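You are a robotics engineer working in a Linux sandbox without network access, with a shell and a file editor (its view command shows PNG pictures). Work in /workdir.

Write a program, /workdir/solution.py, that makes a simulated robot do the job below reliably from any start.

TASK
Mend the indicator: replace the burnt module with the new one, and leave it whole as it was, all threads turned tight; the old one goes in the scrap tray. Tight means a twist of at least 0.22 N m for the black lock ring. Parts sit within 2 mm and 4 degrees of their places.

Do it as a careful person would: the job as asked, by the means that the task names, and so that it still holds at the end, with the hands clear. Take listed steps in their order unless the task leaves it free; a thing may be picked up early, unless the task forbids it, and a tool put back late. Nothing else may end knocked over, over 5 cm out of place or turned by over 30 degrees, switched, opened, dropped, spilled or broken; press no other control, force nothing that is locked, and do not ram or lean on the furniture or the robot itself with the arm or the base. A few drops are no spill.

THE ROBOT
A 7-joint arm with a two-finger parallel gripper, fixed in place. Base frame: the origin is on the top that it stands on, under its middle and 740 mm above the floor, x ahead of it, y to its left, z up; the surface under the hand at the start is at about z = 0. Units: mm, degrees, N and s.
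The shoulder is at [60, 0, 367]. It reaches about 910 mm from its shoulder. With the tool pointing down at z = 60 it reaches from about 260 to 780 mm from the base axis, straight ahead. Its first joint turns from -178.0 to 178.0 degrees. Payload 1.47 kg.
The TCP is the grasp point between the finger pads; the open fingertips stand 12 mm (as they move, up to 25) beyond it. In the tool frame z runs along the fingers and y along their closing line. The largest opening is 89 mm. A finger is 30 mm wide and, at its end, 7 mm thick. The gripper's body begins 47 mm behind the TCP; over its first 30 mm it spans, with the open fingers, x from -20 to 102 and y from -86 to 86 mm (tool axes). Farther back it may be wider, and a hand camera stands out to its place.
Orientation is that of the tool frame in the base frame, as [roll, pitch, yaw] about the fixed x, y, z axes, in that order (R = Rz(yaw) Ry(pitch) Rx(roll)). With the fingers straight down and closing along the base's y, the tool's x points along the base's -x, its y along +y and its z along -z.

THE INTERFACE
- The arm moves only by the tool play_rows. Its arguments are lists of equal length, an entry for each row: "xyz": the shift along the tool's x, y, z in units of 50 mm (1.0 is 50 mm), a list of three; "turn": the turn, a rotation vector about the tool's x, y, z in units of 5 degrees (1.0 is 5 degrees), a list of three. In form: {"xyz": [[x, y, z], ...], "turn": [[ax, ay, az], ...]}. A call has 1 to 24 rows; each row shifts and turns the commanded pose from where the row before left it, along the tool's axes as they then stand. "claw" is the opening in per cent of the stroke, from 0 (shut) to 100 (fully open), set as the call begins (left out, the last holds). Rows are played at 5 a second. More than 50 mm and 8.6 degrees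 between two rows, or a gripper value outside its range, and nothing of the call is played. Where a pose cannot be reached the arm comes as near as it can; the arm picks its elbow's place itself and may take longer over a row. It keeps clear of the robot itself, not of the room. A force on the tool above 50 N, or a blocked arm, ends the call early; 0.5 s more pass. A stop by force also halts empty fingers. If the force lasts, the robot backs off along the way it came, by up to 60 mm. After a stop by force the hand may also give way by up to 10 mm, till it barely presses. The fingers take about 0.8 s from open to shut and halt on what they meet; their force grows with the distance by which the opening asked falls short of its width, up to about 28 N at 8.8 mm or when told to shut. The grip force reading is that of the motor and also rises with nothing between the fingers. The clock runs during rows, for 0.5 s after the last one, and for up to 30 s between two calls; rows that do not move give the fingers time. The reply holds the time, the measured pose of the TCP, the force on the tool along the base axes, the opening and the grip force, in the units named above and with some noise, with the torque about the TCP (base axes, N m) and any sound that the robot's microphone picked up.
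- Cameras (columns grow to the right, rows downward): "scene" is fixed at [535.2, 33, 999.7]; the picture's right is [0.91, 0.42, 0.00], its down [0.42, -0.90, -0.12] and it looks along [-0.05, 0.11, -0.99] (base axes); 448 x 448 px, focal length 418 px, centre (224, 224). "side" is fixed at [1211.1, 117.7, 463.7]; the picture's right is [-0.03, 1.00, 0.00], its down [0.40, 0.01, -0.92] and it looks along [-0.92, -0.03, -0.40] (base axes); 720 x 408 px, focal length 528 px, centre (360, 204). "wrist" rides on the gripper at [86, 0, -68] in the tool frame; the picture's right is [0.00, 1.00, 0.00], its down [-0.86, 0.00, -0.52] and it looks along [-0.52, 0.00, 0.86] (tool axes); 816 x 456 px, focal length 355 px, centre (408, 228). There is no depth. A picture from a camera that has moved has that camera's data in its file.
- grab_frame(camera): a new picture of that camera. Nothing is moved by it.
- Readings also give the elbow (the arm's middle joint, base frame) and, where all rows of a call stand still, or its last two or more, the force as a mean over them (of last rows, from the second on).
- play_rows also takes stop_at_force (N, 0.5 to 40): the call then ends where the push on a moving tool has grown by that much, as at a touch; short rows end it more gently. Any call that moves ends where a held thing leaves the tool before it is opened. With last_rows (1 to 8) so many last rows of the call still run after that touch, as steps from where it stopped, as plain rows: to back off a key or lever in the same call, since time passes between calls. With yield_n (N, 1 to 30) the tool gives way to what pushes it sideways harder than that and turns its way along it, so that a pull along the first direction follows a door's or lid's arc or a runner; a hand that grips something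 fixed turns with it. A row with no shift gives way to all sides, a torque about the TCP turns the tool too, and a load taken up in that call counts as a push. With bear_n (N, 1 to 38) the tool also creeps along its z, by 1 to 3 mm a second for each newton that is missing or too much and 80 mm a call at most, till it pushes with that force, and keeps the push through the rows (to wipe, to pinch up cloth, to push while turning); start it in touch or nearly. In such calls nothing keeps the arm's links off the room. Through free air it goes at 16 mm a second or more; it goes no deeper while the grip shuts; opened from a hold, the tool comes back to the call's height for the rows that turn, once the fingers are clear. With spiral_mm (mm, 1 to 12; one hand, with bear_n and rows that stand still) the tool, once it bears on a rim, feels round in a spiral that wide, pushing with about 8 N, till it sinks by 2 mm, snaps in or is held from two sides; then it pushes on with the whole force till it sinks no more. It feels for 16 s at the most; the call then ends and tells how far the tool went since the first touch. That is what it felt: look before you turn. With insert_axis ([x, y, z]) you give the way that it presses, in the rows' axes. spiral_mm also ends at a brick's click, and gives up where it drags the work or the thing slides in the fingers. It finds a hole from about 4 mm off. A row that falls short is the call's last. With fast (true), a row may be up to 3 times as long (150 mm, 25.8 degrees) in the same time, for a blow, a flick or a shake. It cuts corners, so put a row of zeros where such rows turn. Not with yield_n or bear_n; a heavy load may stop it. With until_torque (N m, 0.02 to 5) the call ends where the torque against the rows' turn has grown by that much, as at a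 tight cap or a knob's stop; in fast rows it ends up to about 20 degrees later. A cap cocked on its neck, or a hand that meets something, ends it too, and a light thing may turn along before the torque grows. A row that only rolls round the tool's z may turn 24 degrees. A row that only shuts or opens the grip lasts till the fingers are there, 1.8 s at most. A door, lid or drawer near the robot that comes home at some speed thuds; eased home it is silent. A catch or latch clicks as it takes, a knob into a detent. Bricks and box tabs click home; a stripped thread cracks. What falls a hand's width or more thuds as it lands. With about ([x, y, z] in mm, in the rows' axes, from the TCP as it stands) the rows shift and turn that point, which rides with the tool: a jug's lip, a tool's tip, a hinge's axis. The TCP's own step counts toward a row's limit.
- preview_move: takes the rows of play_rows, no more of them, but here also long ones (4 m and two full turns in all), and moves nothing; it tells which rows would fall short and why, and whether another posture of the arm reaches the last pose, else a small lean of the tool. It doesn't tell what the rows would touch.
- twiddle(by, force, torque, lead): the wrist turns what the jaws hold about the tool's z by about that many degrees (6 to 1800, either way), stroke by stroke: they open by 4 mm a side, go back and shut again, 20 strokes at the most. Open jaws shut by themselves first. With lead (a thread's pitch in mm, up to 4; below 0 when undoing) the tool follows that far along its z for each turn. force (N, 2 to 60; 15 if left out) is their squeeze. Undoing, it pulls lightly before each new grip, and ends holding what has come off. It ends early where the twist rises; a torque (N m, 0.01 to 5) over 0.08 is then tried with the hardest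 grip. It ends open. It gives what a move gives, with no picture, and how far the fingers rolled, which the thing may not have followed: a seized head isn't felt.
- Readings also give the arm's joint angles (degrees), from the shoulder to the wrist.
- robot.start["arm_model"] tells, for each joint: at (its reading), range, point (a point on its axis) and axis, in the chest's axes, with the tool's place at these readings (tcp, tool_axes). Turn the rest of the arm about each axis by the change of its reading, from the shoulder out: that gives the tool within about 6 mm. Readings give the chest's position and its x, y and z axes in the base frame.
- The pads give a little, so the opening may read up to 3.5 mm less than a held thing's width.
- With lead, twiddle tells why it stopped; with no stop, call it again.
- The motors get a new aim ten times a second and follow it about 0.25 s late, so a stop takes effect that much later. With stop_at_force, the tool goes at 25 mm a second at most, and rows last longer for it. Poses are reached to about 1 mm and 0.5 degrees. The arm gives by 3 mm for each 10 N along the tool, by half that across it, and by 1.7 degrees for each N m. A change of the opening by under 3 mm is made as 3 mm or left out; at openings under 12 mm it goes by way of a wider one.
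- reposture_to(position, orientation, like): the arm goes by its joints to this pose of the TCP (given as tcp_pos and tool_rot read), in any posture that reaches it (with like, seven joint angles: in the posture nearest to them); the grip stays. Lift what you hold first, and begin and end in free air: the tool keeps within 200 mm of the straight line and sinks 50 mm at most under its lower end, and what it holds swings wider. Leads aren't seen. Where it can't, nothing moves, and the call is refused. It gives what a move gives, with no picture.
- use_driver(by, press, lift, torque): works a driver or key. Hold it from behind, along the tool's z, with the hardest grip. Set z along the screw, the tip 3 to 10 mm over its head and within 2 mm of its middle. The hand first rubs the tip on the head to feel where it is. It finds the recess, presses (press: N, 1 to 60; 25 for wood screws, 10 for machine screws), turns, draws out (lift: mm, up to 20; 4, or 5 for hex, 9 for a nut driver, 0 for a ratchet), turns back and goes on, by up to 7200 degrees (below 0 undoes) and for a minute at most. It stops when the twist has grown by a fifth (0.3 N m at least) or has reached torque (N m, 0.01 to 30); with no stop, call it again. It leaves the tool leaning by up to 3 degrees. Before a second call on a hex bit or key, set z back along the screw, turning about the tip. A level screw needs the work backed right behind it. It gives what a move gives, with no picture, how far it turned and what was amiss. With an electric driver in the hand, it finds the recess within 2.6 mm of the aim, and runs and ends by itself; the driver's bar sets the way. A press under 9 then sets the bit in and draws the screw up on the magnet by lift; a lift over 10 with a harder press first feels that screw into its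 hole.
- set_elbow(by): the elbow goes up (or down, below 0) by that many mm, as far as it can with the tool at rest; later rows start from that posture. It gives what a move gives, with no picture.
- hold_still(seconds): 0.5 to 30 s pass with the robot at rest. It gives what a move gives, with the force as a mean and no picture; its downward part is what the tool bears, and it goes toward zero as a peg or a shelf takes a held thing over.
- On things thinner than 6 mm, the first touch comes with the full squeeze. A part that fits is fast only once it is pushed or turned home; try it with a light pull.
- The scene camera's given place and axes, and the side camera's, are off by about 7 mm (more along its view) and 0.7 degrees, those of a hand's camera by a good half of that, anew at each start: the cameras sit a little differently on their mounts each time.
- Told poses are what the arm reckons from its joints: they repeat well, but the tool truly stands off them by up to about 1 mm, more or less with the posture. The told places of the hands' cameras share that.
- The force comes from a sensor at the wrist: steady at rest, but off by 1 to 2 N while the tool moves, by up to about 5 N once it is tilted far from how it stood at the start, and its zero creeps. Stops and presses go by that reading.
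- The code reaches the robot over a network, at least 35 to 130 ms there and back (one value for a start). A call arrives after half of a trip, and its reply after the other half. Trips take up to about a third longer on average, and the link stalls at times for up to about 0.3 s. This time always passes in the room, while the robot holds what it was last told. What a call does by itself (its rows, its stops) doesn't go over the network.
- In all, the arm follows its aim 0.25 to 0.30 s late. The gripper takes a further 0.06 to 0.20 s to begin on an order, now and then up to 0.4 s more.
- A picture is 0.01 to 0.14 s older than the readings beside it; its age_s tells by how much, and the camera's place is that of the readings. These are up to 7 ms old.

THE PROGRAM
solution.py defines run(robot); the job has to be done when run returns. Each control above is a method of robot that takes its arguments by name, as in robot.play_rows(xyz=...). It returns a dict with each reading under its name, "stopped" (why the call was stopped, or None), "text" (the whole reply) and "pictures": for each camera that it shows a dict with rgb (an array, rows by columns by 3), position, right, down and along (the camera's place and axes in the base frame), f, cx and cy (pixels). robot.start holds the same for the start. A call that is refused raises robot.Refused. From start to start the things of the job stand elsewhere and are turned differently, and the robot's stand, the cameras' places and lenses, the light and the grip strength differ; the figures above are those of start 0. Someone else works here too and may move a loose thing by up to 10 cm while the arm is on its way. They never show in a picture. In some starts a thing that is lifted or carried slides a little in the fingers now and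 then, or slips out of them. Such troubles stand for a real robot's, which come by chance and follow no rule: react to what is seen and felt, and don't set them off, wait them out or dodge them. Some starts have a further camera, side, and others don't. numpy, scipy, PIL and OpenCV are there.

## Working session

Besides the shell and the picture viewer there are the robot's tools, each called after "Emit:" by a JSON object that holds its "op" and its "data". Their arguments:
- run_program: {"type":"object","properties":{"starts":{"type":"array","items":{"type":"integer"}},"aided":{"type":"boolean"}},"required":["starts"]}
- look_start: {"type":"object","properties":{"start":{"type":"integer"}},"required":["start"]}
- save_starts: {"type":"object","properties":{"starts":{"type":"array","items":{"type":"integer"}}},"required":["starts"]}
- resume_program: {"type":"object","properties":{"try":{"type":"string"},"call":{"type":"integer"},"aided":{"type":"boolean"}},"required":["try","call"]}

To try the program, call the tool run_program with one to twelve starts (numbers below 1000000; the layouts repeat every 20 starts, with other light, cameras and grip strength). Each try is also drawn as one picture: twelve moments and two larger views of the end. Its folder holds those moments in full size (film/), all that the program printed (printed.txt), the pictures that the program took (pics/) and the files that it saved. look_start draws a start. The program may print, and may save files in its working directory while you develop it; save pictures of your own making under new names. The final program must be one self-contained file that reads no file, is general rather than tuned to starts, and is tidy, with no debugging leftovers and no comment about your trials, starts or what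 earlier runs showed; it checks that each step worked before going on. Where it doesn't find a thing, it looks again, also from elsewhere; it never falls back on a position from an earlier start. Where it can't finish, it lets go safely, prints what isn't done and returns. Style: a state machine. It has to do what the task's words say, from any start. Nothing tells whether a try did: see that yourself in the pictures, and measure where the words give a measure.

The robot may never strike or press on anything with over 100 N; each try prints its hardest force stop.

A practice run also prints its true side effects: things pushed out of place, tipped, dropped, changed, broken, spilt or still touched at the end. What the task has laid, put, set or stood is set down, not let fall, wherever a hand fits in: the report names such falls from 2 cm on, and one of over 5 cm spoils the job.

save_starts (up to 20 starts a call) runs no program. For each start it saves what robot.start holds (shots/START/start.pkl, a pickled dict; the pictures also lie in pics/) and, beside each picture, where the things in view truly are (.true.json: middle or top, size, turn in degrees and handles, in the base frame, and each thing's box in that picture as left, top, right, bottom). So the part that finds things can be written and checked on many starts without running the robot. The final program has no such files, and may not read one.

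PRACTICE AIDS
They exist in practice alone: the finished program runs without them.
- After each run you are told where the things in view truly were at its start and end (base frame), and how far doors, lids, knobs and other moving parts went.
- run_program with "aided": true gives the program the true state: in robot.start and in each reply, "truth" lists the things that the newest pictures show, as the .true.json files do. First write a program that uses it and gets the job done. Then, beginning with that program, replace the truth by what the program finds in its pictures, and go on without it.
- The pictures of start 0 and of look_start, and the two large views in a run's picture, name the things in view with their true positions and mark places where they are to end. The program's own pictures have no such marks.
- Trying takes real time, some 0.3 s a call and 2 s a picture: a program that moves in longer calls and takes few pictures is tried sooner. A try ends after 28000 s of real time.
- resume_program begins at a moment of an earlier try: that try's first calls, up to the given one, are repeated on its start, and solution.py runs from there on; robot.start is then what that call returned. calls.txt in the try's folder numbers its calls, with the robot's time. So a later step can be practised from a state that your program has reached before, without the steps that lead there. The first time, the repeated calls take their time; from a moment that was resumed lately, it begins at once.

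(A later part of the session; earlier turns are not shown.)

```bash
cd /workdir; cat src/g_job.py
```

```text
# ---------------------------------------------------------------- the job

class State(Enum):
    SURVEY = auto()
    UNSCREW = auto()
    NEXT = auto()
    LOCATE = auto()
    PICK = auto()
    PARK = auto()
    SCRAP = auto()
    SEAT = auto()
    TIGHTEN = auto()
    VERIFY = auto()
    LEAVE = auto()
    END = auto()


class Job:
    """The state machine. Its agenda lists parts, each with the state that puts it where it is to go."""

    LEAD, SWING, WAG, ASKEW, PATIENCE = 2.0, 80.0, 7.5, 4.0, 24
    NUDGES = ((0.0, 0.0), (0.0, 0.0), (0.6, 0.0), (-0.6, 0.0), (0.0, 0.7), (0.0, -0.7), (1.3, 0.0), (-1.3, 0.0))

    def __init__(self, robot):
        self.parts = self.new, self.burnt, reflector, self.diffuser, self.dome, self.ring = lamp_parts()
        self.lamp, self.bin, self.spares = Lamp(self.dome), Tray('scrap tray', 'red'), Tray('spares tray', 'yellow')
        self.bench = Bench(self.lamp, (self.bin, self.spares), self.parts)
        self.robot, self.arm = robot, Arm(robot)
        self.hand = Hand(self.arm, self.bench)
        self.finder = Finder(self.hand, Eyes(self.arm))
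        self.stack = [self.new, reflector, self.diffuser, self.dome, self.ring]
        self.agenda = [*((part, State.PARK) for part in self.stack[:0:-1]), (self.burnt, State.SCRAP),
                       *((part, State.SEAT) for part in self.stack)]
        self.untouched = {self.burnt, reflector, self.diffuser, self.dome}
        self.headings, self.misses = {}, dict.fromkeys(self.stack, 0)
        self.setbacks, self.placed, self.tight, self.mended = 0, False, False, False
        self.handlers = {State.SURVEY: self.survey, State.UNSCREW: self.unscrew, State.NEXT: self.next,
                         State.LOCATE: self.locate, State.PICK: self.pick, State.PARK: self.park, State.SCRAP: self.scrap,
                         State.SEAT: self.seat, State.TIGHTEN: self.tighten, State.VERIFY: self.verify, State.LEAVE: self.leave}

    def run(self):
        state = State.SURVEY
        while state is not State.END:
            try:
                state = self.handlers[state]()
            except (Trouble, self.robot.Refused) as trouble:
                state = self.recover(state, trouble)
            if self.setbacks > self.PATIENCE and state is not State.END:
                state = State.LEAVE
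        self.report()

    @property
    def part(self):
        return self.agenda[0][0]

    @property
    def goal(self):
        return self.agenda[0][1]

    def home(self, part):
        return part.standing(self.lamp.pose, Lamp.TIGHT if part is self.ring and self.tight else part.seat)

    def below(self, part):
        return self.stack[self.stack.index(part) - 1]

    def wish(self, part):
        """The heading for a part: the one it was set down with, so that it goes back turned as it was."""
        return self.headings.get(part, radial(part.centre))

    def in_seat(self, part):
        home = self.home(part)
        return apart(part.centre, home) < 2.0 and abs(part.centre[2] - home[2]) < 1.6 and tilt(part.axis) < 5.5

    def arrived(self, part, goal):
        if goal is State.PARK:
            return apart(part.centre, self.lamp.pose) > 95.0
        if goal is State.SCRAP:
            return self.bin.pose is not None and self.bin.inside(part.centre, Tray.HALF, -8.0) and part.centre[2] < 18.0
        return self.in_seat(part)

    # ------------------------------------------------------------ states

    def survey(self):
        self.arm.open(STROKE)
        self.finder.survey()
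        for part in self.untouched:
            part.centre = self.home(part)
        self.ring.centre = self.ring.standing(self.lamp.pose, Lamp.TIGHT)
        return State.UNSCREW

    def unscrew(self):
        arm, ring = self.arm, self.ring
        self.tight = False
        for _ in range(10):
            self.take_ring(-self.SWING)
            self.turn_ring(-2.0 * self.SWING, 20.0)
            before = arm.pos
            if ring.centre[2] > self.home(ring)[2] - 2.0 and not arm.feel(5.0 * UP, 4.0, 1.0):
                self.finder.take_hold(ring, ring.centre + arm.pos - before)
                self.draw_out()
                return State.PARK
        raise Trouble('the lock ring does not come off')

    def next(self):
        self.agenda.pop(0)
        self.placed = False
        if not self.agenda:
            return State.TIGHTEN
        return State.PICK if self.part in self.untouched else State.LOCATE

    def locate(self):
        part = self.part
        self.hand.clear()
        self.arm.open(STROKE)
        if part.centre is None:
            self.finder.find_tray(self.spares)
            part.centre = part.standing(self.spares.pose, Tray.FLOOR)
        self.finder.find(part, self.wish(part))
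        if self.arrived(part, self.goal):
            return State.NEXT
        if self.placed:
            self.placed = False
            self.setback(f'the {part.name} is not yet where it is to go')
        return State.PICK

    def pick(self):
        arm, hand, part = self.arm, self.hand, self.part
        self.untouched.discard(part)
        pos, heading, pitch, opening = hand.grip_pose(part, self.wish(part))
        hand.clear()
        arm.open(opening)
        hand.reach_in(pos, heading, pitch)
        hand.squeeze(part)
        self.finder.take_hold(part, part.centre - ((part.centre - arm.pos) @ arm.rot[:, 1]) * arm.rot[:, 1])
        self.draw_out()
        return self.goal

    def park(self):
        return self.put(self.bench.free_spots(self.arm.pos))

    def scrap(self):
        self.finder.find_tray(self.bin)
        spots = sorted(product((-22.0, 0.0, 22.0), (-18.0, 0.0, 18.0), (0.0,)), key=np.linalg.norm)
        return self.put(self.bin.place(self.bin.pose, np.array(spots)))

    def seat(self):
        """Lowers the part into the lamp. One that is held askew is parked and taken afresh."""
        arm, hand, part = self.arm, self.hand, self.part
        if abs(righting(hand.lean)) > self.ASKEW:
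            return State.PARK
        hand.hover(*self.seat_pose())
        self.finder.check_load()
        (aim, heading, pitch), misses = self.seat_pose(), self.misses[part]
        nudge = (*self.NUDGES[misses % len(self.NUDGES)], self.bench.floor(self.lamp.pose) + 3.0 - part.seat)
        slack = min(1.5 + 0.5 * misses, 3.0) if part is self.new else 3.0
        arm.settle(aim + turned(heading * UP) @ nudge, heading, pitch)
        for _ in range(2):
            if self.ease(aim[2] - 7.0 - arm.pos[2], 4.0) and arm.pos[2] < aim[2] + slack:
                arm.move(arm.pos, heading, pitch)
                hand.release()
                part.centre, part.axis, self.headings[part], self.placed = self.home(part), UP, heading, True
                return State.LOCATE
        self.misses[part] += 1
        self.draw_out()
        self.setback(f'the {part.name} does not go into its seat')
        self.check_below()
        return self.goal

    def tighten(self):
        """Runs the ring down until the twist rises, then turns it tight. Pads that slip are asked for a little less."""
        self.ring.centre, self.ring.axis = at(self.lamp.pose, self.ring.centre[2]), UP
        twist = 0.44
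        for _ in range(14):
            self.take_ring(self.SWING)
            if self.turn_ring(2.0 * self.SWING, 10.0, until_torque=0.15):
                self.tight = self.turn_tight(twist)
                if self.tight:
                    return State.VERIFY
                twist = max(0.3, twist - 0.04)
        raise Trouble('the lock ring does not get tight')

    def verify(self):
        self.arm.open(STROKE)
        self.hand.clear()
        for part in (self.ring, self.dome):
            part.centre = self.home(part)
            self.finder.find(part, self.wish(part))
        self.mended = self.in_seat(self.ring) and self.in_seat(self.dome)
        if self.mended:
            return State.LEAVE
        self.setback('the lock ring is tight, but the lamp does not look shut')
        self.ring.centre, self.ring.axis = at(self.lamp.pose, self.ring.centre[2]), UP
        self.agenda = [(self.ring, State.PARK), (self.dome, State.SEAT), (self.ring, State.SEAT)]
        return State.UNSCREW

    def leave(self):
        """Lets go of what is still held, once it rests on something, and takes the hand well up."""
        arm = self.arm
        if self.hand.load is not None:
            with suppress(Trouble):
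                self.hand.hover(*self.hand.put_pose(self.bench.free_spots(arm.pos), radial(arm.pos)))
            arm.feel(-arm.pos[2] * UP, 3.0, 2.0)
            self.hand.release()
        arm.open(arm.width + 14.0)
        if self.lamp.pose is not None:
            self.hand.hover(at(self.lamp.pose, 250.0), radial(self.lamp.pose), 0.0)
        return State.END

    # ------------------------------------------------------------ their moves

    def take_ring(self, swing):
        """Shuts the fingers on the lock ring, wherever it is on its thread."""
        arm, ring = self.arm, self.ring
        pos, heading = ring.centre + (fingertip(ring.width) - ring.bite) * UP, radial(ring.centre) + swing
        arm.open(2.0 * ring.shape.radius + 14.0)
        if arm.skew > 50.0 or np.linalg.norm(arm.pos - pos) > 7.0:
            self.hand.reach_in(pos, heading, 0.0)
        arm.settle(pos, heading)
        self.hand.squeeze(ring)

    def turn_ring(self, angle, step, **options):
        """Turns the gripped ring, clockwise if angle is above zero; tells whether the twist stopped it."""
        arm, ring = self.arm, self.ring
        before = arm.heading
        stopped = arm.screw(angle, self.LEAD, step, **options)
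        foot = ring.centre[2] - ring.shape.height / 2 + self.LEAD * wrap(arm.heading - before) / 360.0
        ring.centre = ring.standing(ring.centre, np.clip(foot, Lamp.TIGHT, ring.seat))
        return stopped

    def turn_tight(self, twist):
        """Turns the ring on in small steps; tells whether the mean of the last readings has reached twist."""
        readings = [0.0] * 3
        while len(readings) < 22:
            self.turn_ring(1.5, 1.5)
            readings.append(self.arm.twist)
            if np.mean(readings[-4:]) > twist:
                return True
        return False

    def ease(self, rise, force):
        """Moves the load up or down in the lamp till force stops it. It is wagged, but for the ring, which would bind."""
        return self.arm.feel(rise * UP, force, 1.0, 0.0 if self.part is self.ring else self.WAG)

    def draw_out(self):
        """Lifts a load that is in the lamp slowly clear of it, so that it drags nothing along."""
        centre = self.hand.load_pose()[0]
        depth = self.bench.floor(self.lamp.pose) + 3.0 - centre[2] + self.part.shape.height / 2
        if apart(centre, self.lamp.pose) < 6.0 and depth > 0.0 and self.ease(depth, 15.0):
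            raise Trouble(f'the {self.part.name} sticks in the lamp')

    def seat_pose(self):
        """The hand's pose at which its load stands upright in the lamp, midway between its axis and the part below."""
        part, heading, pitch = self.part, radial(self.lamp.pose), righting(self.hand.lean)
        home = self.home(part)
        if part is not self.new:
            home = (home + at(self.below(part).centre, home[2])) / 2
        return home - attitude(heading, pitch) @ self.hand.offset, heading, pitch

    def put(self, spots):
        hand, part, wish = self.hand, self.part, radial(spots[0])
        hand.hover(*hand.put_pose(spots, wish))
        self.finder.check_load()
        pos, heading, pitch = hand.put_pose(spots, wish)
        hand.set_down(pos, heading, pitch)
        part.centre, part.axis = part.standing(part.centre, self.bench.floor(part.centre, part)), UP
        self.headings[part], self.placed = heading, True
        return State.NEXT if self.arrived(part, self.goal) and self.finder.shows(part) else State.LOCATE

    # ------------------------------------------------------------ setbacks

    def setback(self, what, weight=1):
        print(what)
        self.setbacks += weight

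    def recover(self, state, trouble):
        self.setback(f'{state.name.lower()}: {trouble}', 7 if isinstance(trouble, Missing) else 1)
        if state is State.LEAVE:
            return State.END
        if isinstance(trouble, Dropped):
            self.hand.lose()
            self.check_below()
        if self.hand.load is not None:
            return State.PARK
        if isinstance(trouble, Missing) and state is State.LOCATE and self.part is self.diffuser:
            return self.look_under_dome()
        return state if state in (State.SURVEY, State.UNSCREW, State.TIGHTEN, State.VERIFY) else State.LOCATE

    def check_below(self):
        """After a mishap over the lamp, the part is parked and the one under it is looked at before it goes on again."""
        part = self.part
        if self.goal is State.SEAT and part is not self.new and apart(self.arm.pos, self.lamp.pose) < 60.0:
            self.agenda[:0] = [(part, State.PARK), (self.below(part), State.SEAT)]

    def look_under_dome(self):
        """The dome may have carried the diffuser off, so it is moved on."""
        self.diffuser.centre, self.diffuser.axis = self.diffuser.standing(self.dome.centre, 0.0), UP
        self.agenda.insert(0, (self.dome, State.PARK))
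        return State.PICK

    def report(self):
        for part, goal in self.agenda:
            print(f'not done: {goal.name.lower()} the {part.name}')
        print('the indicator is mended' if self.mended else 'not done: the lock ring is not seen to be home and tight')


def run(robot):
    Job(robot).run()
```

```bash
cd /workdir; cat src/a_arm.py src/e_hand.py
```

```text
"""Replaces the burnt module of an indicator lamp.

The hand camera is calibrated on the indicator's plate. Every part is then found by laying its
outline on the pictures, and a state machine strips the lamp and builds it up again.
"""
from contextlib import suppress
from enum import Enum, auto
from functools import cached_property
from itertools import chain, product

import cv2
import numpy as np
from numpy.lib.stride_tricks import sliding_window_view
from scipy import ndimage
from scipy.spatial.transform import Rotation

UP = np.array([0.0, 0.0, 1.0])
SHOULDER = np.array([60.0, 0.0, 367.0])
FLANGE = 247.0
STROKE = 89.0
HIGH = 340.0


class Trouble(Exception):
    """A step did not work; the state machine may try it again."""


class Missing(Trouble):
    """A thing was not found, from any side."""


class Dropped(Trouble):
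    """The held part has left the fingers."""


# ---------------------------------------------------------------- geometry

def wrap(angle):
    return (angle + 180.0) % 360.0 - 180.0


def first(items):
    return items[0]


def at(xy, z):
    """Places at the level z."""
    xy = np.asarray(xy, float)[..., :2]
    return np.concatenate([xy, np.broadcast_to(z, xy.shape[:-1])[..., None]], axis=-1)


def apart(here, there):
    """Distance across the table."""
    return np.linalg.norm(np.asarray(here)[..., :2] - np.asarray(there)[..., :2], axis=-1)


def direction(heading, lean=90.0):
    """The unit vector that leans from the vertical towards heading."""
    heading, lean = np.radians([heading, lean])
    return np.array([np.sin(lean) * np.cos(heading), np.sin(lean) * np.sin(heading), np.cos(lean)])


def bearing(vector):
    return float(np.degrees(np.arctan2(vector[1], vector[0])))


def tilt(axis):
    return float(np.degrees(np.arccos(np.clip(axis[2], -1.0, 1.0))))


def radial(pos):
    return bearing(pos[:2] - SHOULDER[:2])


def turned(rotvec):
    return Rotation.from_rotvec(rotvec, degrees=True).as_matrix()


def frame(axis):
    """Some axes whose z is axis."""
    side = np.cross([0.0, 1.0, 0.0] if abs(axis[1]) < 0.9 else [1.0, 0.0, 0.0], axis)
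    side /= np.linalg.norm(side)
    return np.stack([side, np.cross(axis, side), axis], axis=1)


# ---------------------------------------------------------------- the arm

def attitude(heading, pitch=0.0):
    """Tool axes with a level closing line; the camera lies towards heading, and pitch raises it."""
    return Rotation.from_euler('ZYX', [heading, -pitch, 180.0], degrees=True).as_matrix()


def within_reach(pos, heading, pitch):
    """Whether the arm takes a pose with its joints well inside their ranges."""
    flange = pos - FLANGE * attitude(heading, pitch)[:, 2] - SHOULDER
    return np.hypot(*flange[:2]) > 232.0 and np.linalg.norm(flange) < 700.0 and abs(wrap(heading - radial(pos))) < 111.0


def route(start, end, step):
    """Poses on a way that bends round the shoulder; the wrist never rolls through its dead zone."""
    start, end = (np.array([apart(pos, SHOULDER), radial(pos), pos[2], wrap(heading - radial(pos)), pitch])
                  for pos, heading, pitch in (start, end))
    way = end - start
    way[1] = wrap(way[1])
    length = np.linalg.norm([way[0], np.radians(way[1]) * max(start[0], end[0]), way[2]])
    count = int(np.ceil(max(1.0, length / step, np.hypot(way[1] + way[3], way[4]) / 7.5)))
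    return [(at(SHOULDER + radius * direction(angle), z), angle + roll, pitch)
            for radius, angle, z, roll, pitch in np.linspace(start, start + way, count + 1)[1:]]


def fingertip(width):
    """How far the fingertips stand beyond the TCP at an opening."""
    return float(np.interp(width, [22, 32, 40, 48, 58, 70, 89], [25.6, 25.2, 24.6, 23.5, 21.8, 19.0, 12.5]))


def finger_boxes(width, tip, grow=0.0):
    """Boxes (low, high) in the tool frame that hold the fingers."""
    boxes = []
    for half, thick, near, far in ((15.0, 7.5, 0.0, 15.0), (16.0, 13.0, 15.0, 39.0), (18.0, 36.0, 39.0, 73.0)):
        for side in (-1.0, 1.0):
            inner, outer = side * width / 2, side * (width / 2 + thick + grow)
            boxes.append((np.array([-half - grow, min(inner, outer), tip - far]),
                          np.array([half + grow, max(inner, outer), tip - near + grow])))
    return boxes


def box_points(boxes, spacing):
    """Points on the lower face and the two x faces of each box."""
    points = []
    for low, high in boxes:
        x, y, z = (np.linspace(a, b, int((b - a) / spacing) + 2) for a, b in zip(low, high))
        points += product(x, y, z[-1:])
        points += product(x[[0, -1]], y, z[:-1:2])
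    return np.array(points)


BODY = box_points([((-20.0, -86.0, -77.0), (102.0, 86.0, -47.0)), ((-55.0, -60.0, -260.0), (115.0, 60.0, -77.0))], 16.0)


class Arm:
    """Moves in base coordinates, reckoned from the measured pose."""

    def __init__(self, robot):
        self.robot = robot
        self.held_width = None
        self.read(robot.start)

    @property
    def pose(self):
        return self.pos, self.heading, self.pitch

    @property
    def skew(self):
        """How far the elbow or the wrist has wandered to one side, where the arm is less exact and may get stuck."""
        return max(abs(self.joints[2]), abs(self.joints[4]))

    def read(self, reply):
        self.pos = np.array(reply['tcp_pos'], float)
        self.rot = Rotation.from_euler('xyz', reply['tool_rot'], degrees=True).as_matrix()
        self.pitch, self.heading = -reply['tool_rot'][1], reply['tool_rot'][2]
        self.width = reply['grip_width']
        self.force, self.twist = np.array(reply['ft_force'], float), reply['wrist_torque'][2]
        self.joints = reply['joint angles']
        stop = reply.get('stopped') or ''
        if self.held_width is not None and ('left the tool' in stop or self.width < 0.3 * self.held_width):
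            self.held_width = None
            raise Dropped('it slipped out of the fingers')
        return stop

    def play(self, xyz, turn, **options):
        """Plays up to 24 rows; tells whether a stop that was asked for ended them."""
        stop = self.read(self.robot.play_rows(xyz=xyz, turn=turn, **options))
        if stop and 'asked' not in stop:
            raise Trouble(stop)
        return bool(stop)

    def move(self, pos, heading, pitch=0.0, step=30.0, **options):
        poses = route(self.pose, (pos, heading, pitch), step)
        for begin in range(0, len(poses), 23):
            here, rot, xyz, turn = self.pos, self.rot, [], []
            for there, *angles in poses[begin:begin + 23]:
                goal = attitude(*angles)
                xyz.append((rot.T @ (there - here) / 50.0).tolist())
                turn.append((Rotation.from_matrix(rot.T @ goal).as_rotvec(degrees=True) / 5.0).tolist())
                here, rot = there, goal
            if self.play(xyz + [[0, 0, 0]], turn + [[0, 0, 0]], **options):
                return True
        return False

    def settle(self, pos, heading, pitch=0.0):
        """Corrects the pose until it reads as near to pos as the arm's steps allow."""
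        for within in (0.35, 0.4, 0.45, 0.55, 0.65, 0.8, 1.0, 2.0):
            if apart(self.pos, pos) < within and abs(self.pos[2] - pos[2]) < 0.6 + within \
                    and max(abs(wrap(self.heading - heading)), abs(self.pitch - pitch)) < 0.6 + within:
                return
            self.move(pos, heading, pitch, step=15.0)
        raise Trouble('the arm does not reach its aim')

    def feel(self, shift, force, step, wag=0.0):
        """Goes straight by shift until the tool is pushed back with force; tells whether it was.

        With wag it twists to and fro about the vertical, by so much a row, so that friction doesn't jam a close fit."""
        count = int(np.ceil(np.linalg.norm(shift) / step))
        row = (self.rot.T @ shift / max(count, 1) / 50.0).tolist()
        turns = [(sign * wag / 5.0 * self.rot[2]).tolist() for sign in (1, 1, -1, -1, -1, -1, 1, 1) * 3]
        chunks = [min(24, count - done) for done in range(0, count, 24)]
        return any(self.play([row] * rows, turns[:rows], stop_at_force=force) for rows in chunks)

    def screw(self, angle, lead, step, **options):
        """Rolls about the tool's z, clockwise from above, and advances by lead for each turn."""
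        count = int(np.ceil(abs(angle) / step))
        part = angle / count
        return self.play([[0, 0, lead * part / 360.0 / 50.0]] * count, [[0, 0, part / 5.0]] * count, **options)

    def open(self, width):
        self.held_width = None
        self.play([[0, 0, 0]], [[0, 0, 0]], claw=min(100.0, 100.0 * width / STROKE))

    def shut(self):
        self.play([[0, 0, 0]], [[0, 0, 0]], claw=0.0)

    def rest(self):
        self.read(self.robot.hold_still(seconds=0.5))

    def unfold(self, heading):
        """Goes high up, into the posture with the elbow up and the wrist in the middle of its range."""
        pos = at(SHOULDER + 400.0 * direction(heading), HIGH)
        self.move(at(self.pos, max(HIGH, self.pos[2])), self.heading, self.pitch)
        try:
            self.read(self.robot.reposture_to(position=pos.tolist(), orientation=[180.0, 0.0, heading],
                                              like=[heading, -15.0, 0.0, 130.0, 0.0, 65.0, 0.0]))
        except self.robot.Refused:
            self.move(pos, heading)


# ---------------------------------------------------------------- the hand

def finger_points(width):
    return box_points(finger_boxes(width, fingertip(width)), 7.5)


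def righting(lean):
    """The pitch at which a part stands upright whose axis is lean in the tool frame."""
    return float(np.degrees(np.arctan2(lean[0], -lean[2])))


class Hand:
    """Takes the gripper and its load about, clear of all that stands on the bench.

    offset and lean are the middle and the axis of the load in the tool frame; barred lists poses that the arm failed to take."""

    CRUISE, PITCHES = 55.0, (-30.0, 55.0)

    def __init__(self, arm, bench):
        self.arm, self.bench = arm, bench
        self.load = self.offset = self.lean = None
        self.barred = []

    def load_pose(self):
        return self.arm.pos + self.arm.rot @ self.offset, self.arm.rot @ self.lean

    def hold(self, part, centre, axis):
        arm = self.arm
        self.load, self.offset, self.lean = part, (centre - arm.pos) @ arm.rot, axis @ arm.rot
        arm.held_width, part.centre = arm.width, None

    def lose(self):
        """Notes that the load lies somewhere under the hand."""
        part, centre = self.load, self.load_pose()[0]
        over_seat = apart(centre, self.bench.lamp.pose) < 10.0
        part.centre, part.axis = part.standing(centre, part.seat if over_seat else self.bench.floor(centre)), UP
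        self.load = self.arm.held_width = None

    def outline(self):
        """Points of the fingers and the load, in the tool frame."""
        fingers = finger_points(self.arm.width)
        return fingers if self.load is None else np.vstack([fingers, self.load.hull(self.offset, self.lean)])

    def room(self, points, pos, rot, margin, without=None):
        """How far points of the tool frame are above what stands within margin of them."""
        world = pos + points @ rot.T
        return (world[:, 2] - self.bench.top(world, margin, without)).min()

    def safe_level(self, poses):
        """The lowest height at which the hand may pass through poses."""
        points, level = np.vstack([BODY, self.outline()]), 0.0
        for pos, heading, pitch in poses:
            world = at(pos, 0.0) + points @ attitude(heading, pitch).T
            level = max(level, (np.maximum(self.bench.top(world, 10.0) + 12.0, self.CRUISE) - world[:, 2]).max())
        return level

    def above(self, pos, heading, pitch):
        """The lowest place over pos that is safe even if the arm misses it by a little."""
        return at(pos, max(pos[2], self.safe_level([(pos + 4.0 * direction(way), heading, pitch) for way in (45, 135, 225, 315)])))

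    def attainable(self, pos, heading, pitch):
        """Whether the arm can come down to a pose from a safe height."""
        return all(apart(pos, place) > 15.0 or abs(wrap(heading - way)) + abs(pitch - slant) > 12.0 for place, way, slant in self.barred) \
            and within_reach(self.above(pos, heading, pitch), heading, pitch)

    def rise(self, level):
        arm = self.arm
        if level > arm.pos[2] + 1.0:
            arm.move(at(arm.pos, level), arm.heading, arm.pitch, step=15.0)

    def way_level(self, start, end):
        return self.safe_level([start, *route(start, end, 12.0)])

    def travel(self, pos, heading, pitch):
        """Goes up as far as the way needs, across and down."""
        arm = self.arm
        level = self.way_level(arm.pose, (pos, heading, pitch))
        self.rise(level)
        arm.move(at(pos, max(level, pos[2])), heading, pitch)
        if level > pos[2] + 1.0:
            arm.move(pos, heading, pitch, step=15.0)

    def hover(self, pos, heading, pitch):
        """Goes to pos, or as little above it as is safe; by way of the lamp to unfold the arm or to spare it a climb."""
        arm, lamp = self.arm, self.bench.lamp.pose
        pos = self.above(pos, heading, pitch)
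        if np.linalg.norm([*(arm.pos - pos), wrap(arm.heading - heading), arm.pitch - pitch]) < 2.0:
            return
        goal, hub = (pos, heading, pitch), (self.above(at(lamp, 0.0), radial(lamp), 0.0), radial(lamp), 0.0)
        climb = self.way_level(arm.pose, goal) - max(self.way_level(arm.pose, hub), self.way_level(hub, goal))
        if arm.skew > 32.0 or climb > 60.0:
            self.travel(*hub)
        if arm.skew > 28.0:
            arm.unfold(radial(lamp))
        self.travel(*goal)
        if np.linalg.norm(arm.pos - pos) > 6.0:
            self.barred.append(goal)
            raise Trouble('the arm does not get there')

    def vantage(self, point, distance, wish, shun=None):
        """A free pose that points at point from about that distance, with a heading near wish and unlike shun."""
        options = product(range(-180, 180, 15), range(-30, 41, 10))
        for swing, pitch in sorted(options, key=lambda option: abs(option[0]) + 9.0 * abs(option[1])):
            heading = wish + swing
            pos = point - distance * attitude(heading, pitch)[:, 2]
            if within_reach(pos, heading, pitch) and (shun is None or abs(wrap(heading - shun)) > 35.0):
                free = self.above(pos, heading, pitch)
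                if free[2] < pos[2] + 60.0 and self.attainable(pos, heading, pitch):
                    return free, heading, pitch
        raise Trouble('there is no way to look there')

    def grip_pose(self, part, wish):
        """A free pose and an opening to take a part with, so that it can be set down as upright as may be."""
        flat = abs(part.axis[2]) > np.cos(np.radians(6.0))
        options = []
        for heading in wish + np.arange(-180.0, 180.0, 15.0) if flat else bearing(part.axis) + np.array([0.0, 180.0]):
            square = righting(part.axis @ attitude(heading))
            for pitch in (*range(-30, 51, 10), *([] if flat or not -30.0 < square < 50.0 else [square])):
                needed = righting(part.axis @ attitude(heading, pitch))
                possible = np.clip(needed, *self.PITCHES)
                cost = abs(wrap(heading - wish)) / 8.0 + abs(pitch) + 1.2 * abs(possible) + 3.0 * abs(needed - possible)
                options += [(cost + 2.0 * lift + 14.0 - gap, heading, pitch, lift, 2.0 * part.shape.radius + gap)
                            for lift, gap in product((0.0, 2.0, 4.0, 6.0), (14.0, 7.0))]
        for _, heading, pitch, lift, opening in sorted(options):
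            rot = attitude(heading, pitch)
            bite = part.bite if part.axis @ rot[:, 2] < -0.8 else 6.0
            pos = part.centre + (bite - fingertip(part.width)) * rot[:, 2] + lift * UP
            fingers = box_points(finger_boxes(opening, fingertip(part.width)), 7.5)
            if within_reach(pos, heading, pitch) and self.room(fingers, pos, rot, 1.5, part) > 0.8 \
                    and self.room(BODY, pos, rot, 8.0) > 8.0 and self.attainable(pos, heading, pitch):
                return pos, heading, pitch, opening
        raise Trouble('the fingers do not get at it')

    def put_pose(self, spots, wish):
        """A free pose at which the load stands on one of spots, which are ranked."""
        upright = np.clip(righting(self.lean), *self.PITCHES)
        outline, fingers = self.outline(), finger_points(2.0 * self.load.shape.radius + 14.0)
        options = product(range(len(spots)), range(-90, 91, 30), (0, -10, 10, -20, 20))
        for rank, swing, slant in sorted(options, key=lambda option: option[0] + abs(option[1]) / 2.0 + 25.0 * abs(option[2])):
            spot, heading, pitch = spots[rank], wish + swing, upright + slant
            rot = attitude(heading, pitch)
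            pos = at(spot - rot @ self.offset, self.bench.floor(spot) - (outline @ rot[2]).min())
            if within_reach(pos, heading, pitch) and self.room(fingers, pos, rot, 3.0) > -1.0 \
                    and self.room(BODY, pos, rot, 10.0) > 10.0 and self.attainable(pos, heading, pitch):
                return pos, heading, pitch
        raise Trouble('there is no room to set it down')

    def reach_in(self, pos, heading, pitch):
        """Lowers the open fingers round a part."""
        arm = self.arm
        self.hover(pos, heading, pitch)
        if arm.feel(pos + 1.5 * UP - arm.pos, 5.0, 4.0):
            raise Trouble('the fingers land on something')
        arm.settle(pos, heading, pitch)

    def squeeze(self, part):
        self.arm.shut()
        width = self.arm.width
        if not part.width - 3.0 < width < 2.0 * part.shape.radius + 2.0:
            self.arm.open(width + 10.0)
            raise Trouble(f'the fingers shut at {width:.0f} mm')

    def set_down(self, pos, heading, pitch):
        """Lowers the load till it touches, and lets go if that is where it should."""
        arm = self.arm
        self.hover(pos, heading, pitch)
        touched = arm.feel((pos[2] + 7.0 - arm.pos[2]) * UP, 4.0, 4.0) or arm.feel(-14.0 * UP, 3.0, 1.0)
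        if not touched or arm.pos[2] > pos[2] + 8.0:
            raise Trouble('it does not land where it should')
        self.release()

    def release(self):
        arm, part = self.arm, self.load
        part.centre, part.axis = self.load_pose()
        self.load = None
        arm.open(2.0 * part.shape.radius + 14.0)
        self.clear()

    def clear(self):
        self.rise(self.safe_level([self.arm.pose]))
```

```bash
cd /workdir; cat src/f_find.py src/d_bench.py
```

```text
# ---------------------------------------------------------------- finding things

def every_axis():
    """Directions some 20 degrees apart."""
    counts = {15: 6, 30: 10, 50: 14, 70: 17, 90: 18, 110: 17, 130: 14, 150: 10, 165: 6}
    return [UP, -UP] + [direction(heading, lean) for lean, count in counts.items()
                        for heading in np.linspace(0.0, 360.0, count, endpoint=False)]


class Finder:
    """Finds the fixtures and the parts; where a thing does not show, it looks from elsewhere."""

    SURE, LIKELY, DOUBTFUL = 0.64, 0.48, 0.4
    FLAT, UPRIGHT = (1.0, 1.0, 0.01, 0.01, 0.01, 0.01), (2.0, 2.0, 2.0, 0.01, 0.01, 0.01)
    FIRM, LOOSE = (2.0, 2.0, 1.0, 2.0, 2.0, 2.0), (5.0, 5.0, 8.0, 10.0, 10.0, 10.0)
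    SLID = (0.01, 0.3, 3.0, 0.01, 0.01, 0.01)

    def __init__(self, hand, eyes):
        self.hand, self.eyes, self.arm, self.bench = hand, eyes, hand.arm, hand.bench

    def sweep(self, pos, swings):
        """Headings that swing so far from the radial one, in the order that is nearest to hand."""
        return [radial(pos) + swing for swing in sorted(swings, reverse=wrap(self.arm.heading - radial(pos)) > 0.0)]

    def look_round(self, pos, swings):
        views = []
        for heading in self.sweep(pos, swings):
            self.arm.move(pos, heading)
            views.append(self.eyes.look())
        return views

    def first_views(self):
        yield self.eyes.look()
        yield self.eyes.overview()
        for heading in (0.0, 50.0, -50.0, 100.0, -100.0):
            self.arm.unfold(heading)
            yield from self.look_round(self.arm.pos, (-90.0, 90.0))

    def survey(self):
        """Finds the lamp, calibrates the hand camera on it and maps its surroundings."""
        for view in self.first_views():
            score, pose = self.bench.lamp.spot(view)
            if score > 0.4 and self.calibrate(pose):
                return
            self.bench.lamp.pose = None
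        raise Missing('the indicator is nowhere to be seen')

    def calibrate(self, rough):
        """Looks at the lamp from all round, from high up and from close by; tells whether all views agree."""
        lamp, eyes, swings = self.bench.lamp, self.eyes, (-100.0, -35.0, 35.0, 100.0)
        eyes.mount = np.zeros(6)
        self.arm.unfold(radial(rough))
        high = self.look_round(at(rough, HIGH), swings)
        score, lamp.pose = max((lamp.spot(view) for view in high), key=first)
        if score < 0.4:
            return False
        mount, _ = lamp.calibrate([view.coarse for view in high], eyes.mount, (12, 10, 8, 6, 4, 3))
        mount, score = lamp.calibrate(high, mount, (4, 3, 2, 2))
        if score < 0.55:
            return False
        eyes.mount = mount
        self.take_in(*high)
        low = [self.view_of(at(lamp.pose, 60.0), 75.0, heading) for heading in self.sweep(lamp.pose, swings)]
        eyes.mount, score = lamp.calibrate(high + low, mount, (6, 4, 3, 2, 2, 1.5, 1.5))
        return score > 0.55

    def take_in(self, *views):
        for view, tray in product(views, self.bench.trays):
            tray.follow(view)
        for view in views:
            self.bench.carve(view)

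    def view_of(self, point, distance, wish, shun=None):
        self.hand.hover(*self.hand.vantage(point, distance, wish, shun))
        return self.eyes.look()

    def wide_views(self, point):
        """Views of the surroundings of point, then of the whole bench."""
        lamp = self.bench.lamp.pose
        middles = [at(point, 0.0), at(lamp, 0.0), *(SHOULDER * (1, 1, 0) + 480.0 * direction(radial(lamp) + swing) for swing in (35, -35))]
        for (middle, distance), swing in product(zip(middles, (190.0, 280.0, HIGH, HIGH)), (-90.0, 90.0, 0.0)):
            try:
                pose = self.hand.vantage(middle, distance, radial(middle) + swing)
            except Trouble:
                continue
            self.hand.hover(*pose)
            view = self.eyes.look()
            self.take_in(view)
            yield view

    def find_tray(self, tray):
        """Makes sure of a tray's pose from close by."""
        def confirmed():
            view = self.view_of(at(tray.pose, 0.0), 120.0, radial(tray.pose))
            self.take_in(view)
            return tray.follow(view)

        if tray.pose is not None and confirmed():
            return
        for view in self.wide_views(self.bench.lamp.pose if tray.pose is None else tray.pose):
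            if tray.follow(view) and confirmed():
                return
        raise Missing(f'the {tray.name} is nowhere to be seen')

    def judge(self, part, views, centre, axis, spread):
        """Fits a pose to all views; gives its likeness with it, which is nil where another part is known to lie."""
        centre, axis = part.fit([view.coarse for view in views], centre, axis, spread, (4, 3, 2))
        centre, axis = part.fit(views, centre, axis, spread, (3, 2.5, 2, 1.5, 1.5))
        taken = apart(centre, self.bench.lamp.pose) > 5.0 and any(apart(other.centre, centre) < 6.0 for other in part.screens(centre))
        return 0.0 if taken else np.mean([part.likeness(view, centre, axis) for view in views]), centre, axis

    def guess(self, part, views, xy, reach, count):
        """The likeliest poses near xy, in any attitude and on anything that stands there."""
        levels = [self.bench.floor(xy, part)]
        if apart(xy, self.bench.lamp.pose) < 90.0:
            levels = {0.0, 12.0, 28.0, 54.0, 66.0, 78.0, 44.0, part.seat}
        scans = [(*part.scan(view.coarse, at(xy, level + part.shape.depth(axis)), axis, reach), axis)
                 for view, level, axis in product(views, levels, every_axis())]
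        return [self.judge(part, views, centre, axis, self.LOOSE) for _, centre, axis in sorted(scans, key=first, reverse=True)[:count]]

    def examine(self, part, centre, axis, wish):
        """Looks closely from two sides. Gives the views, and the best likeness near centre with its pose."""
        main = self.hand.vantage(centre, 70.0, wish)[1]
        side = main + (70.0 if wrap(main - radial(centre)) < 0.0 else -70.0)
        views = [self.view_of(centre, 70.0, side, main), self.view_of(centre, 70.0, wish)]
        for tray in self.bench.trays:
            tray.follow(views[1])
        best = max((self.judge(part, views, start, axis, self.FIRM)
                    for start in (centre, part.scan(views[1].coarse, centre, axis, 30.0)[1])), key=first)
        if best[0] < self.SURE:
            other = max(self.guess(part, views, centre, 40.0, 24), key=first)
            best = other if other[0] > best[0] + 0.04 else best
        return views, best

    def study(self, part, centre, axis, wish):
        """Gives close views, and the part's pose if it shows near centre. A doubtful find is looked at a second time."""
        views, (score, *pose) = self.examine(part, centre, axis, wish)
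        if self.DOUBTFUL < score < self.SURE:
            views, (score, *pose) = self.examine(part, *pose, wish)
        return views, self.level(part, views, *pose) if score > self.LIKELY else None

    def level(self, part, views, centre, axis):
        """Makes a pose exact where the part plainly stands on the mat or in a tray."""
        floor = self.bench.floor(centre, part)
        if apart(centre, self.bench.lamp.pose) > 60.0 and tilt(axis) < 5.0 and abs(centre[2] - part.standing(centre, floor)[2]) < 2.0:
            return part.standing(part.fit(views, centre, UP, self.UPRIGHT, (3, 2.5, 2, 1.5, 1.5))[0], floor), UP
        return centre, axis

    def find(self, part, wish):
        """Finds a part: where it was last, else among the stray things that wider views show."""
        last = part.centre
        views, pose = self.study(part, last, part.axis, wish)
        tried = []
        for view in chain(views[::-1], self.wide_views(last)) if pose is None else ():
            strays = [stray for stray in self.bench.strays(view, part) if all(apart(stray, other) > 15.0 for other in tried)]
            guesses = [max(self.guess(part, [view], stray, 22.0, 4), key=first) for stray in strays]
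            for score, centre, axis in sorted(guesses, key=first, reverse=True):
                if pose is None and score > 0.45 and len(tried) < 5:
                    tried.append(centre)
                    pose = self.study(part, centre, axis, wish)[1]
            if pose is not None:
                break
        if pose is None:
            raise Missing(f'the {part.name} is nowhere to be seen')
        part.centre, part.axis = pose

    def shows(self, part):
        """Whether one look from where the hand is shows a part where it was put."""
        score, centre, _ = self.judge(part, [self.eyes.look()], part.centre, part.axis, self.FLAT)
        return score > 0.55 and apart(centre, part.centre) < 3.0

    def take_hold(self, part, centre):
        """Notes a gripped part: at centre, unless it plainly shows elsewhere."""
        view, axis = self.eyes.look(), part.axis
        found, _ = part.fit([view], part.scan(view.coarse, centre, axis, 12.0)[1], axis, self.FLAT)
        moved = apart(found, centre) > 1.8 and part.likeness(view, found, axis) > part.likeness(view, centre, axis) + 0.15
        self.hand.hold(part, found if moved else centre, axis)

    def check_load(self):
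        """Follows the load if it has plainly slid along the fingers."""
        view, along = self.eyes.look(), self.arm.rot[:, 2]
        part, (centre, axis) = self.hand.load, self.hand.load_pose()
        found = max((part.fit([view], centre + slide * along, axis, self.SLID, axes=self.arm.rot)[0] for slide in (-6, -3, 3, 6, 10)),
                    key=lambda place: part.likeness(view, place, axis))
        slide = (found - centre) @ along
        if abs(slide) > 2.5 and part.likeness(view, found, axis) > part.likeness(view, centre, axis) + 0.15:
            self.hand.hold(part, centre + slide * along, axis)


# ---------------------------------------------------------------- the bench

def rectangle(half, z):
    """Points and tangents along the sides of a level rectangle."""
    points, tangents = [], []
    for k, side in product((0, 1), (-1.0, 1.0)):
        along, across = np.eye(3)[k], np.eye(3)[1 - k]
        steps = np.arange(4.0 - half[k], half[k] - 3.9, 2.5)
        points.append(steps[:, None] * along + side * half[1 - k] * across + z * UP)
        tangents.append(np.tile(along, (len(steps), 1)))
    return np.vstack(points), np.vstack(tangents)


class Fixture:
    """A thing that stands flat on the table; pose is its x, y and yaw.

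    It is sought where a patch of its colour has about the right size, and told by its edges."""

    def __init__(self, name, colour):
        self.name, self.colour, self.pose = name, colour, None

    @staticmethod
    def place(pose, points):
        return at(pose, 0.0) + points @ turned(pose[2] * UP).T

    @staticmethod
    def local(pose, points):
        return (points - at(pose, 0.0)) @ turned(pose[2] * UP)

    def inside(self, points, half, margin=0.0):
        return np.all(np.abs(self.local(self.pose, points)[..., :2]) < np.add(half, margin), axis=-1)

    def match(self, view, pose, reach):
        """The best match within reach of pose: its score and its pose."""
        points, tangents = self.lines(self.local(pose, view.eye))
        middle = at(pose, 16.0)
        score, shift = view.scan(self.place(pose, points), tangents @ turned(pose[2] * UP).T, reach * view.scale(middle))
        return score, np.append(view.cast(view.project(middle) + shift, middle[2])[:2], pose[2])

    def refine(self, view, pose):
        pose = align([view], lambda values, _: self.lines(self.local(values, view.eye)),
                     lambda values, _, points: self.place(values, points), (4.0, 4.0, 3.0), (4, 3, 2, 2), pose)
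        return self.match(view, pose, 0.0)[0], pose

    def spot(self, view):
        """The score and the pose of the best match anywhere in the view."""
        found = [(0.0, None)]
        for middle in view.patches(view.colours[self.colour], *self.PATCH):
            rough = view.coarse if view.scale(middle) > 1.3 else view
            trials = [self.match(rough, np.append(middle[:2], yaw), self.REACH) for yaw in range(0, 180, 3)]
            found.append(self.refine(view, max(trials, key=first)[1]))
        return max(found, key=first)


class Lamp(Fixture):
    """The indicator's fixed part: a plate with two clamps that hold the threaded base."""

    HALF, PATCH, REACH = (70.0, 45.0), (70.0, 700.0, 3200.0), 14.0
    STACK = Shape([(0, 0), (30, 0), (30, 52), (22, 52), (22, 88), (0, 88)])
    TIGHT = 35.0

    def __init__(self, dome):
        super().__init__('indicator', 'amber')
        self.dome = dome
        rim = np.array([direction(angle) for angle in range(0, 360, 24)])
        bolts = [(at(xy, 14.5) + 3.5 * rim, np.cross(UP, rim)) for xy in product((-60.0, 60.0), (-35.0, 35.0))]
        self.plate = [np.vstack(column) for column in zip(rectangle(self.HALF, 12.0), *bolts)]
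        self.hull = np.array([*product((-72.0, 72.0), (-47.0, 47.0), (0.0, 15.0)), *product((-63.0, 63.0), (-26.0, 26.0), (48.0,))])

    def lines(self, eye):
        """The edges of the plate, its bolts and the upper part of the dome."""
        stack, dome = self.STACK.height / 2 * UP, self.dome.standing((0.0, 0.0), self.dome.seat)
        clear = ~self.STACK.hides(eye - stack, self.plate[0] - stack)
        points, tangents = self.dome.shape.lines(eye - dome, 2.0)
        upper = points[:, 2] > -9.0
        return np.vstack([self.plate[0][clear], dome + points[upper]]), np.vstack([self.plate[1][clear], tangents[upper]])

    def top(self, points, margin):
        away = apart(points, self.pose) - margin
        return np.select([away < 13.0, away < 26.0, self.inside(points, (63.0, 11.0), margin), self.inside(points, self.HALF, margin)],
                         [48.0, 44.0, 28.0, 12.0])

    def calibrate(self, views, mount, reaches):
        """Fits the camera's mount and the lamp's pose to all views; gives the mount and the middle score."""
        def lines(values, view):
            view.remount(values[:6])
            return self.lines(self.local(values[6:], view.eye))

        def place(values, view, points):
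            view.remount(values[:6])
            return self.place(values[6:], points)

        values = align(views, lines, place, (5, 5, 5, 0.5, 0.5, 0.5, 9, 9, 3), reaches, np.append(mount, self.pose))
        self.pose = values[6:]
        for view in views:
            view.remount(values[:6])
        return values[:6], np.median([self.match(view, self.pose, 0.0)[0] for view in views])


class Tray(Fixture):
    HALF, PATCH, REACH = (55.0, 50.0), (12.0, 2000.0, 17000.0), 36.0
    FLOOR, RIM, WALL = 4.0, 20.0, 3.0
    hull = np.array([*product((-57.0, 57.0), (-52.0, 52.0), (0.0, 21.0))])

    def lines(self, eye):
        return rectangle(self.HALF, self.RIM)

    def top(self, points, margin):
        return np.select([self.inside(points, self.HALF, -self.WALL - margin), self.inside(points, self.HALF, margin)],
                         [self.FLOOR, self.RIM])

    def follow(self, view):
        """Takes the tray's pose from a view; tells whether it shows there."""
        if self.pose is not None and self.match(view, self.pose, 1.5)[0] > 0.55:
            return True
        score, pose = self.spot(view)
        if score > 0.55:
            self.pose = pose
        return score > 0.55


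class Bench:
    """How high things stand on the table: those that are known by their shapes, all else as a relief."""

    CELL, UNSEEN = 10.0, 280.0
    STAND = (np.array([-160.0, -120.0]), np.array([135.0, 215.0]), 100.0)

    def __init__(self, lamp, trays, parts):
        self.lamp, self.trays, self.parts = lamp, trays, parts
        self.grid = np.stack(np.meshgrid(np.arange(-400.0, 1101.0, self.CELL), np.arange(-1000.0, 1001.0, self.CELL),
                                         indexing='ij'), axis=-1)
        self.carved = np.full(self.grid.shape[:2], self.UNSEEN)
        self.relief = self.carved.copy()

    @property
    def fixtures(self):
        return [fixture for fixture in (self.lamp, *self.trays) if fixture.pose is not None]

    def covers(self, view, fixtures, without=None):
        """A mask of these fixtures and of the parts whose places are known."""
        hulls = [fixture.place(fixture.pose, fixture.hull) for fixture in fixtures]
        hulls += [part.hull(part.centre, part.axis) for part in self.parts if part.centre is not None and part is not without]
        masks = [view.cover(hull) for hull in hulls if view.sees(hull).any()]
        return ndimage.binary_dilation(np.any(masks, axis=0), iterations=5) if masks else np.zeros(view.rgb.shape[:2], bool)

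    def carve(self, view):
        """Lowers the relief to the lowest level through which the view shows the mat or a known thing."""
        clear = ndimage.binary_opening((view.colours['mat'] > 0) | self.covers(view, self.fixtures), iterations=3)
        for level in np.arange(0.0, self.UNSEEN, 20.0):
            points = at(self.grid, level)
            free = (self.carved > level) & (view.sample(clear.astype(np.float32), view.project(points)) > 0.99)
            free[free] = view.sees(points[free])
            self.carved[free] = level
        self.relief = ndimage.maximum_filter(self.carved, 3)

    def rise(self, points):
        cells = np.round((points[..., :2] - self.grid[0, 0]) / self.CELL).astype(int)
        return self.relief[tuple(np.clip(cells, 0, np.subtract(self.relief.shape, 1)).T)]

    def top(self, points, margin=0.0, without=None):
        """The height of what stands at points, or within margin of them."""
        low, high, height = self.STAND
        stand = np.all((points[:, :2] > low - margin) & (points[:, :2] < high + margin), axis=1) * height
        things = [thing.top(points, margin) for thing in (*self.fixtures, *self.parts) if thing is not without]
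        return np.max([self.rise(points), stand, *things], axis=0)

    def floor(self, xy, without=None):
        return self.top(at(xy, 0.0)[None], 0.0, without)[0]

    def free_spots(self, near):
        """Places with bare mat all round them, the handiest first."""
        points = at(self.grid.reshape(-1, 2), 0.0)
        room = ndimage.distance_transform_edt((self.top(points) <= 0.0).reshape(self.relief.shape)).ravel() * self.CELL
        cost = (apart(points, self.lamp.pose) + 0.3 * apart(points, near) + 3.0 * np.maximum(90.0 - room, 0.0)
                + 3.0 * np.maximum(np.abs(apart(points, SHOULDER) - 500.0) - 100.0, 0.0))
        return [points[k] for k in np.argsort(cost) if room[k] > 55.0][:200]

    def strays(self, view, part):
        """Where the view shows something small that isn't accounted for."""
        plain = sum(view.colours[name] for name in ('mat', 'yellow', 'red')) > 0
        foreign = ndimage.binary_opening(~plain & ~self.covers(view, [self.lamp], part))
        return [middle for middle in view.patches(foreign, 10.0, 120.0, 5000.0) if view.sees(middle) and self.rise(middle) < 50.0]
```

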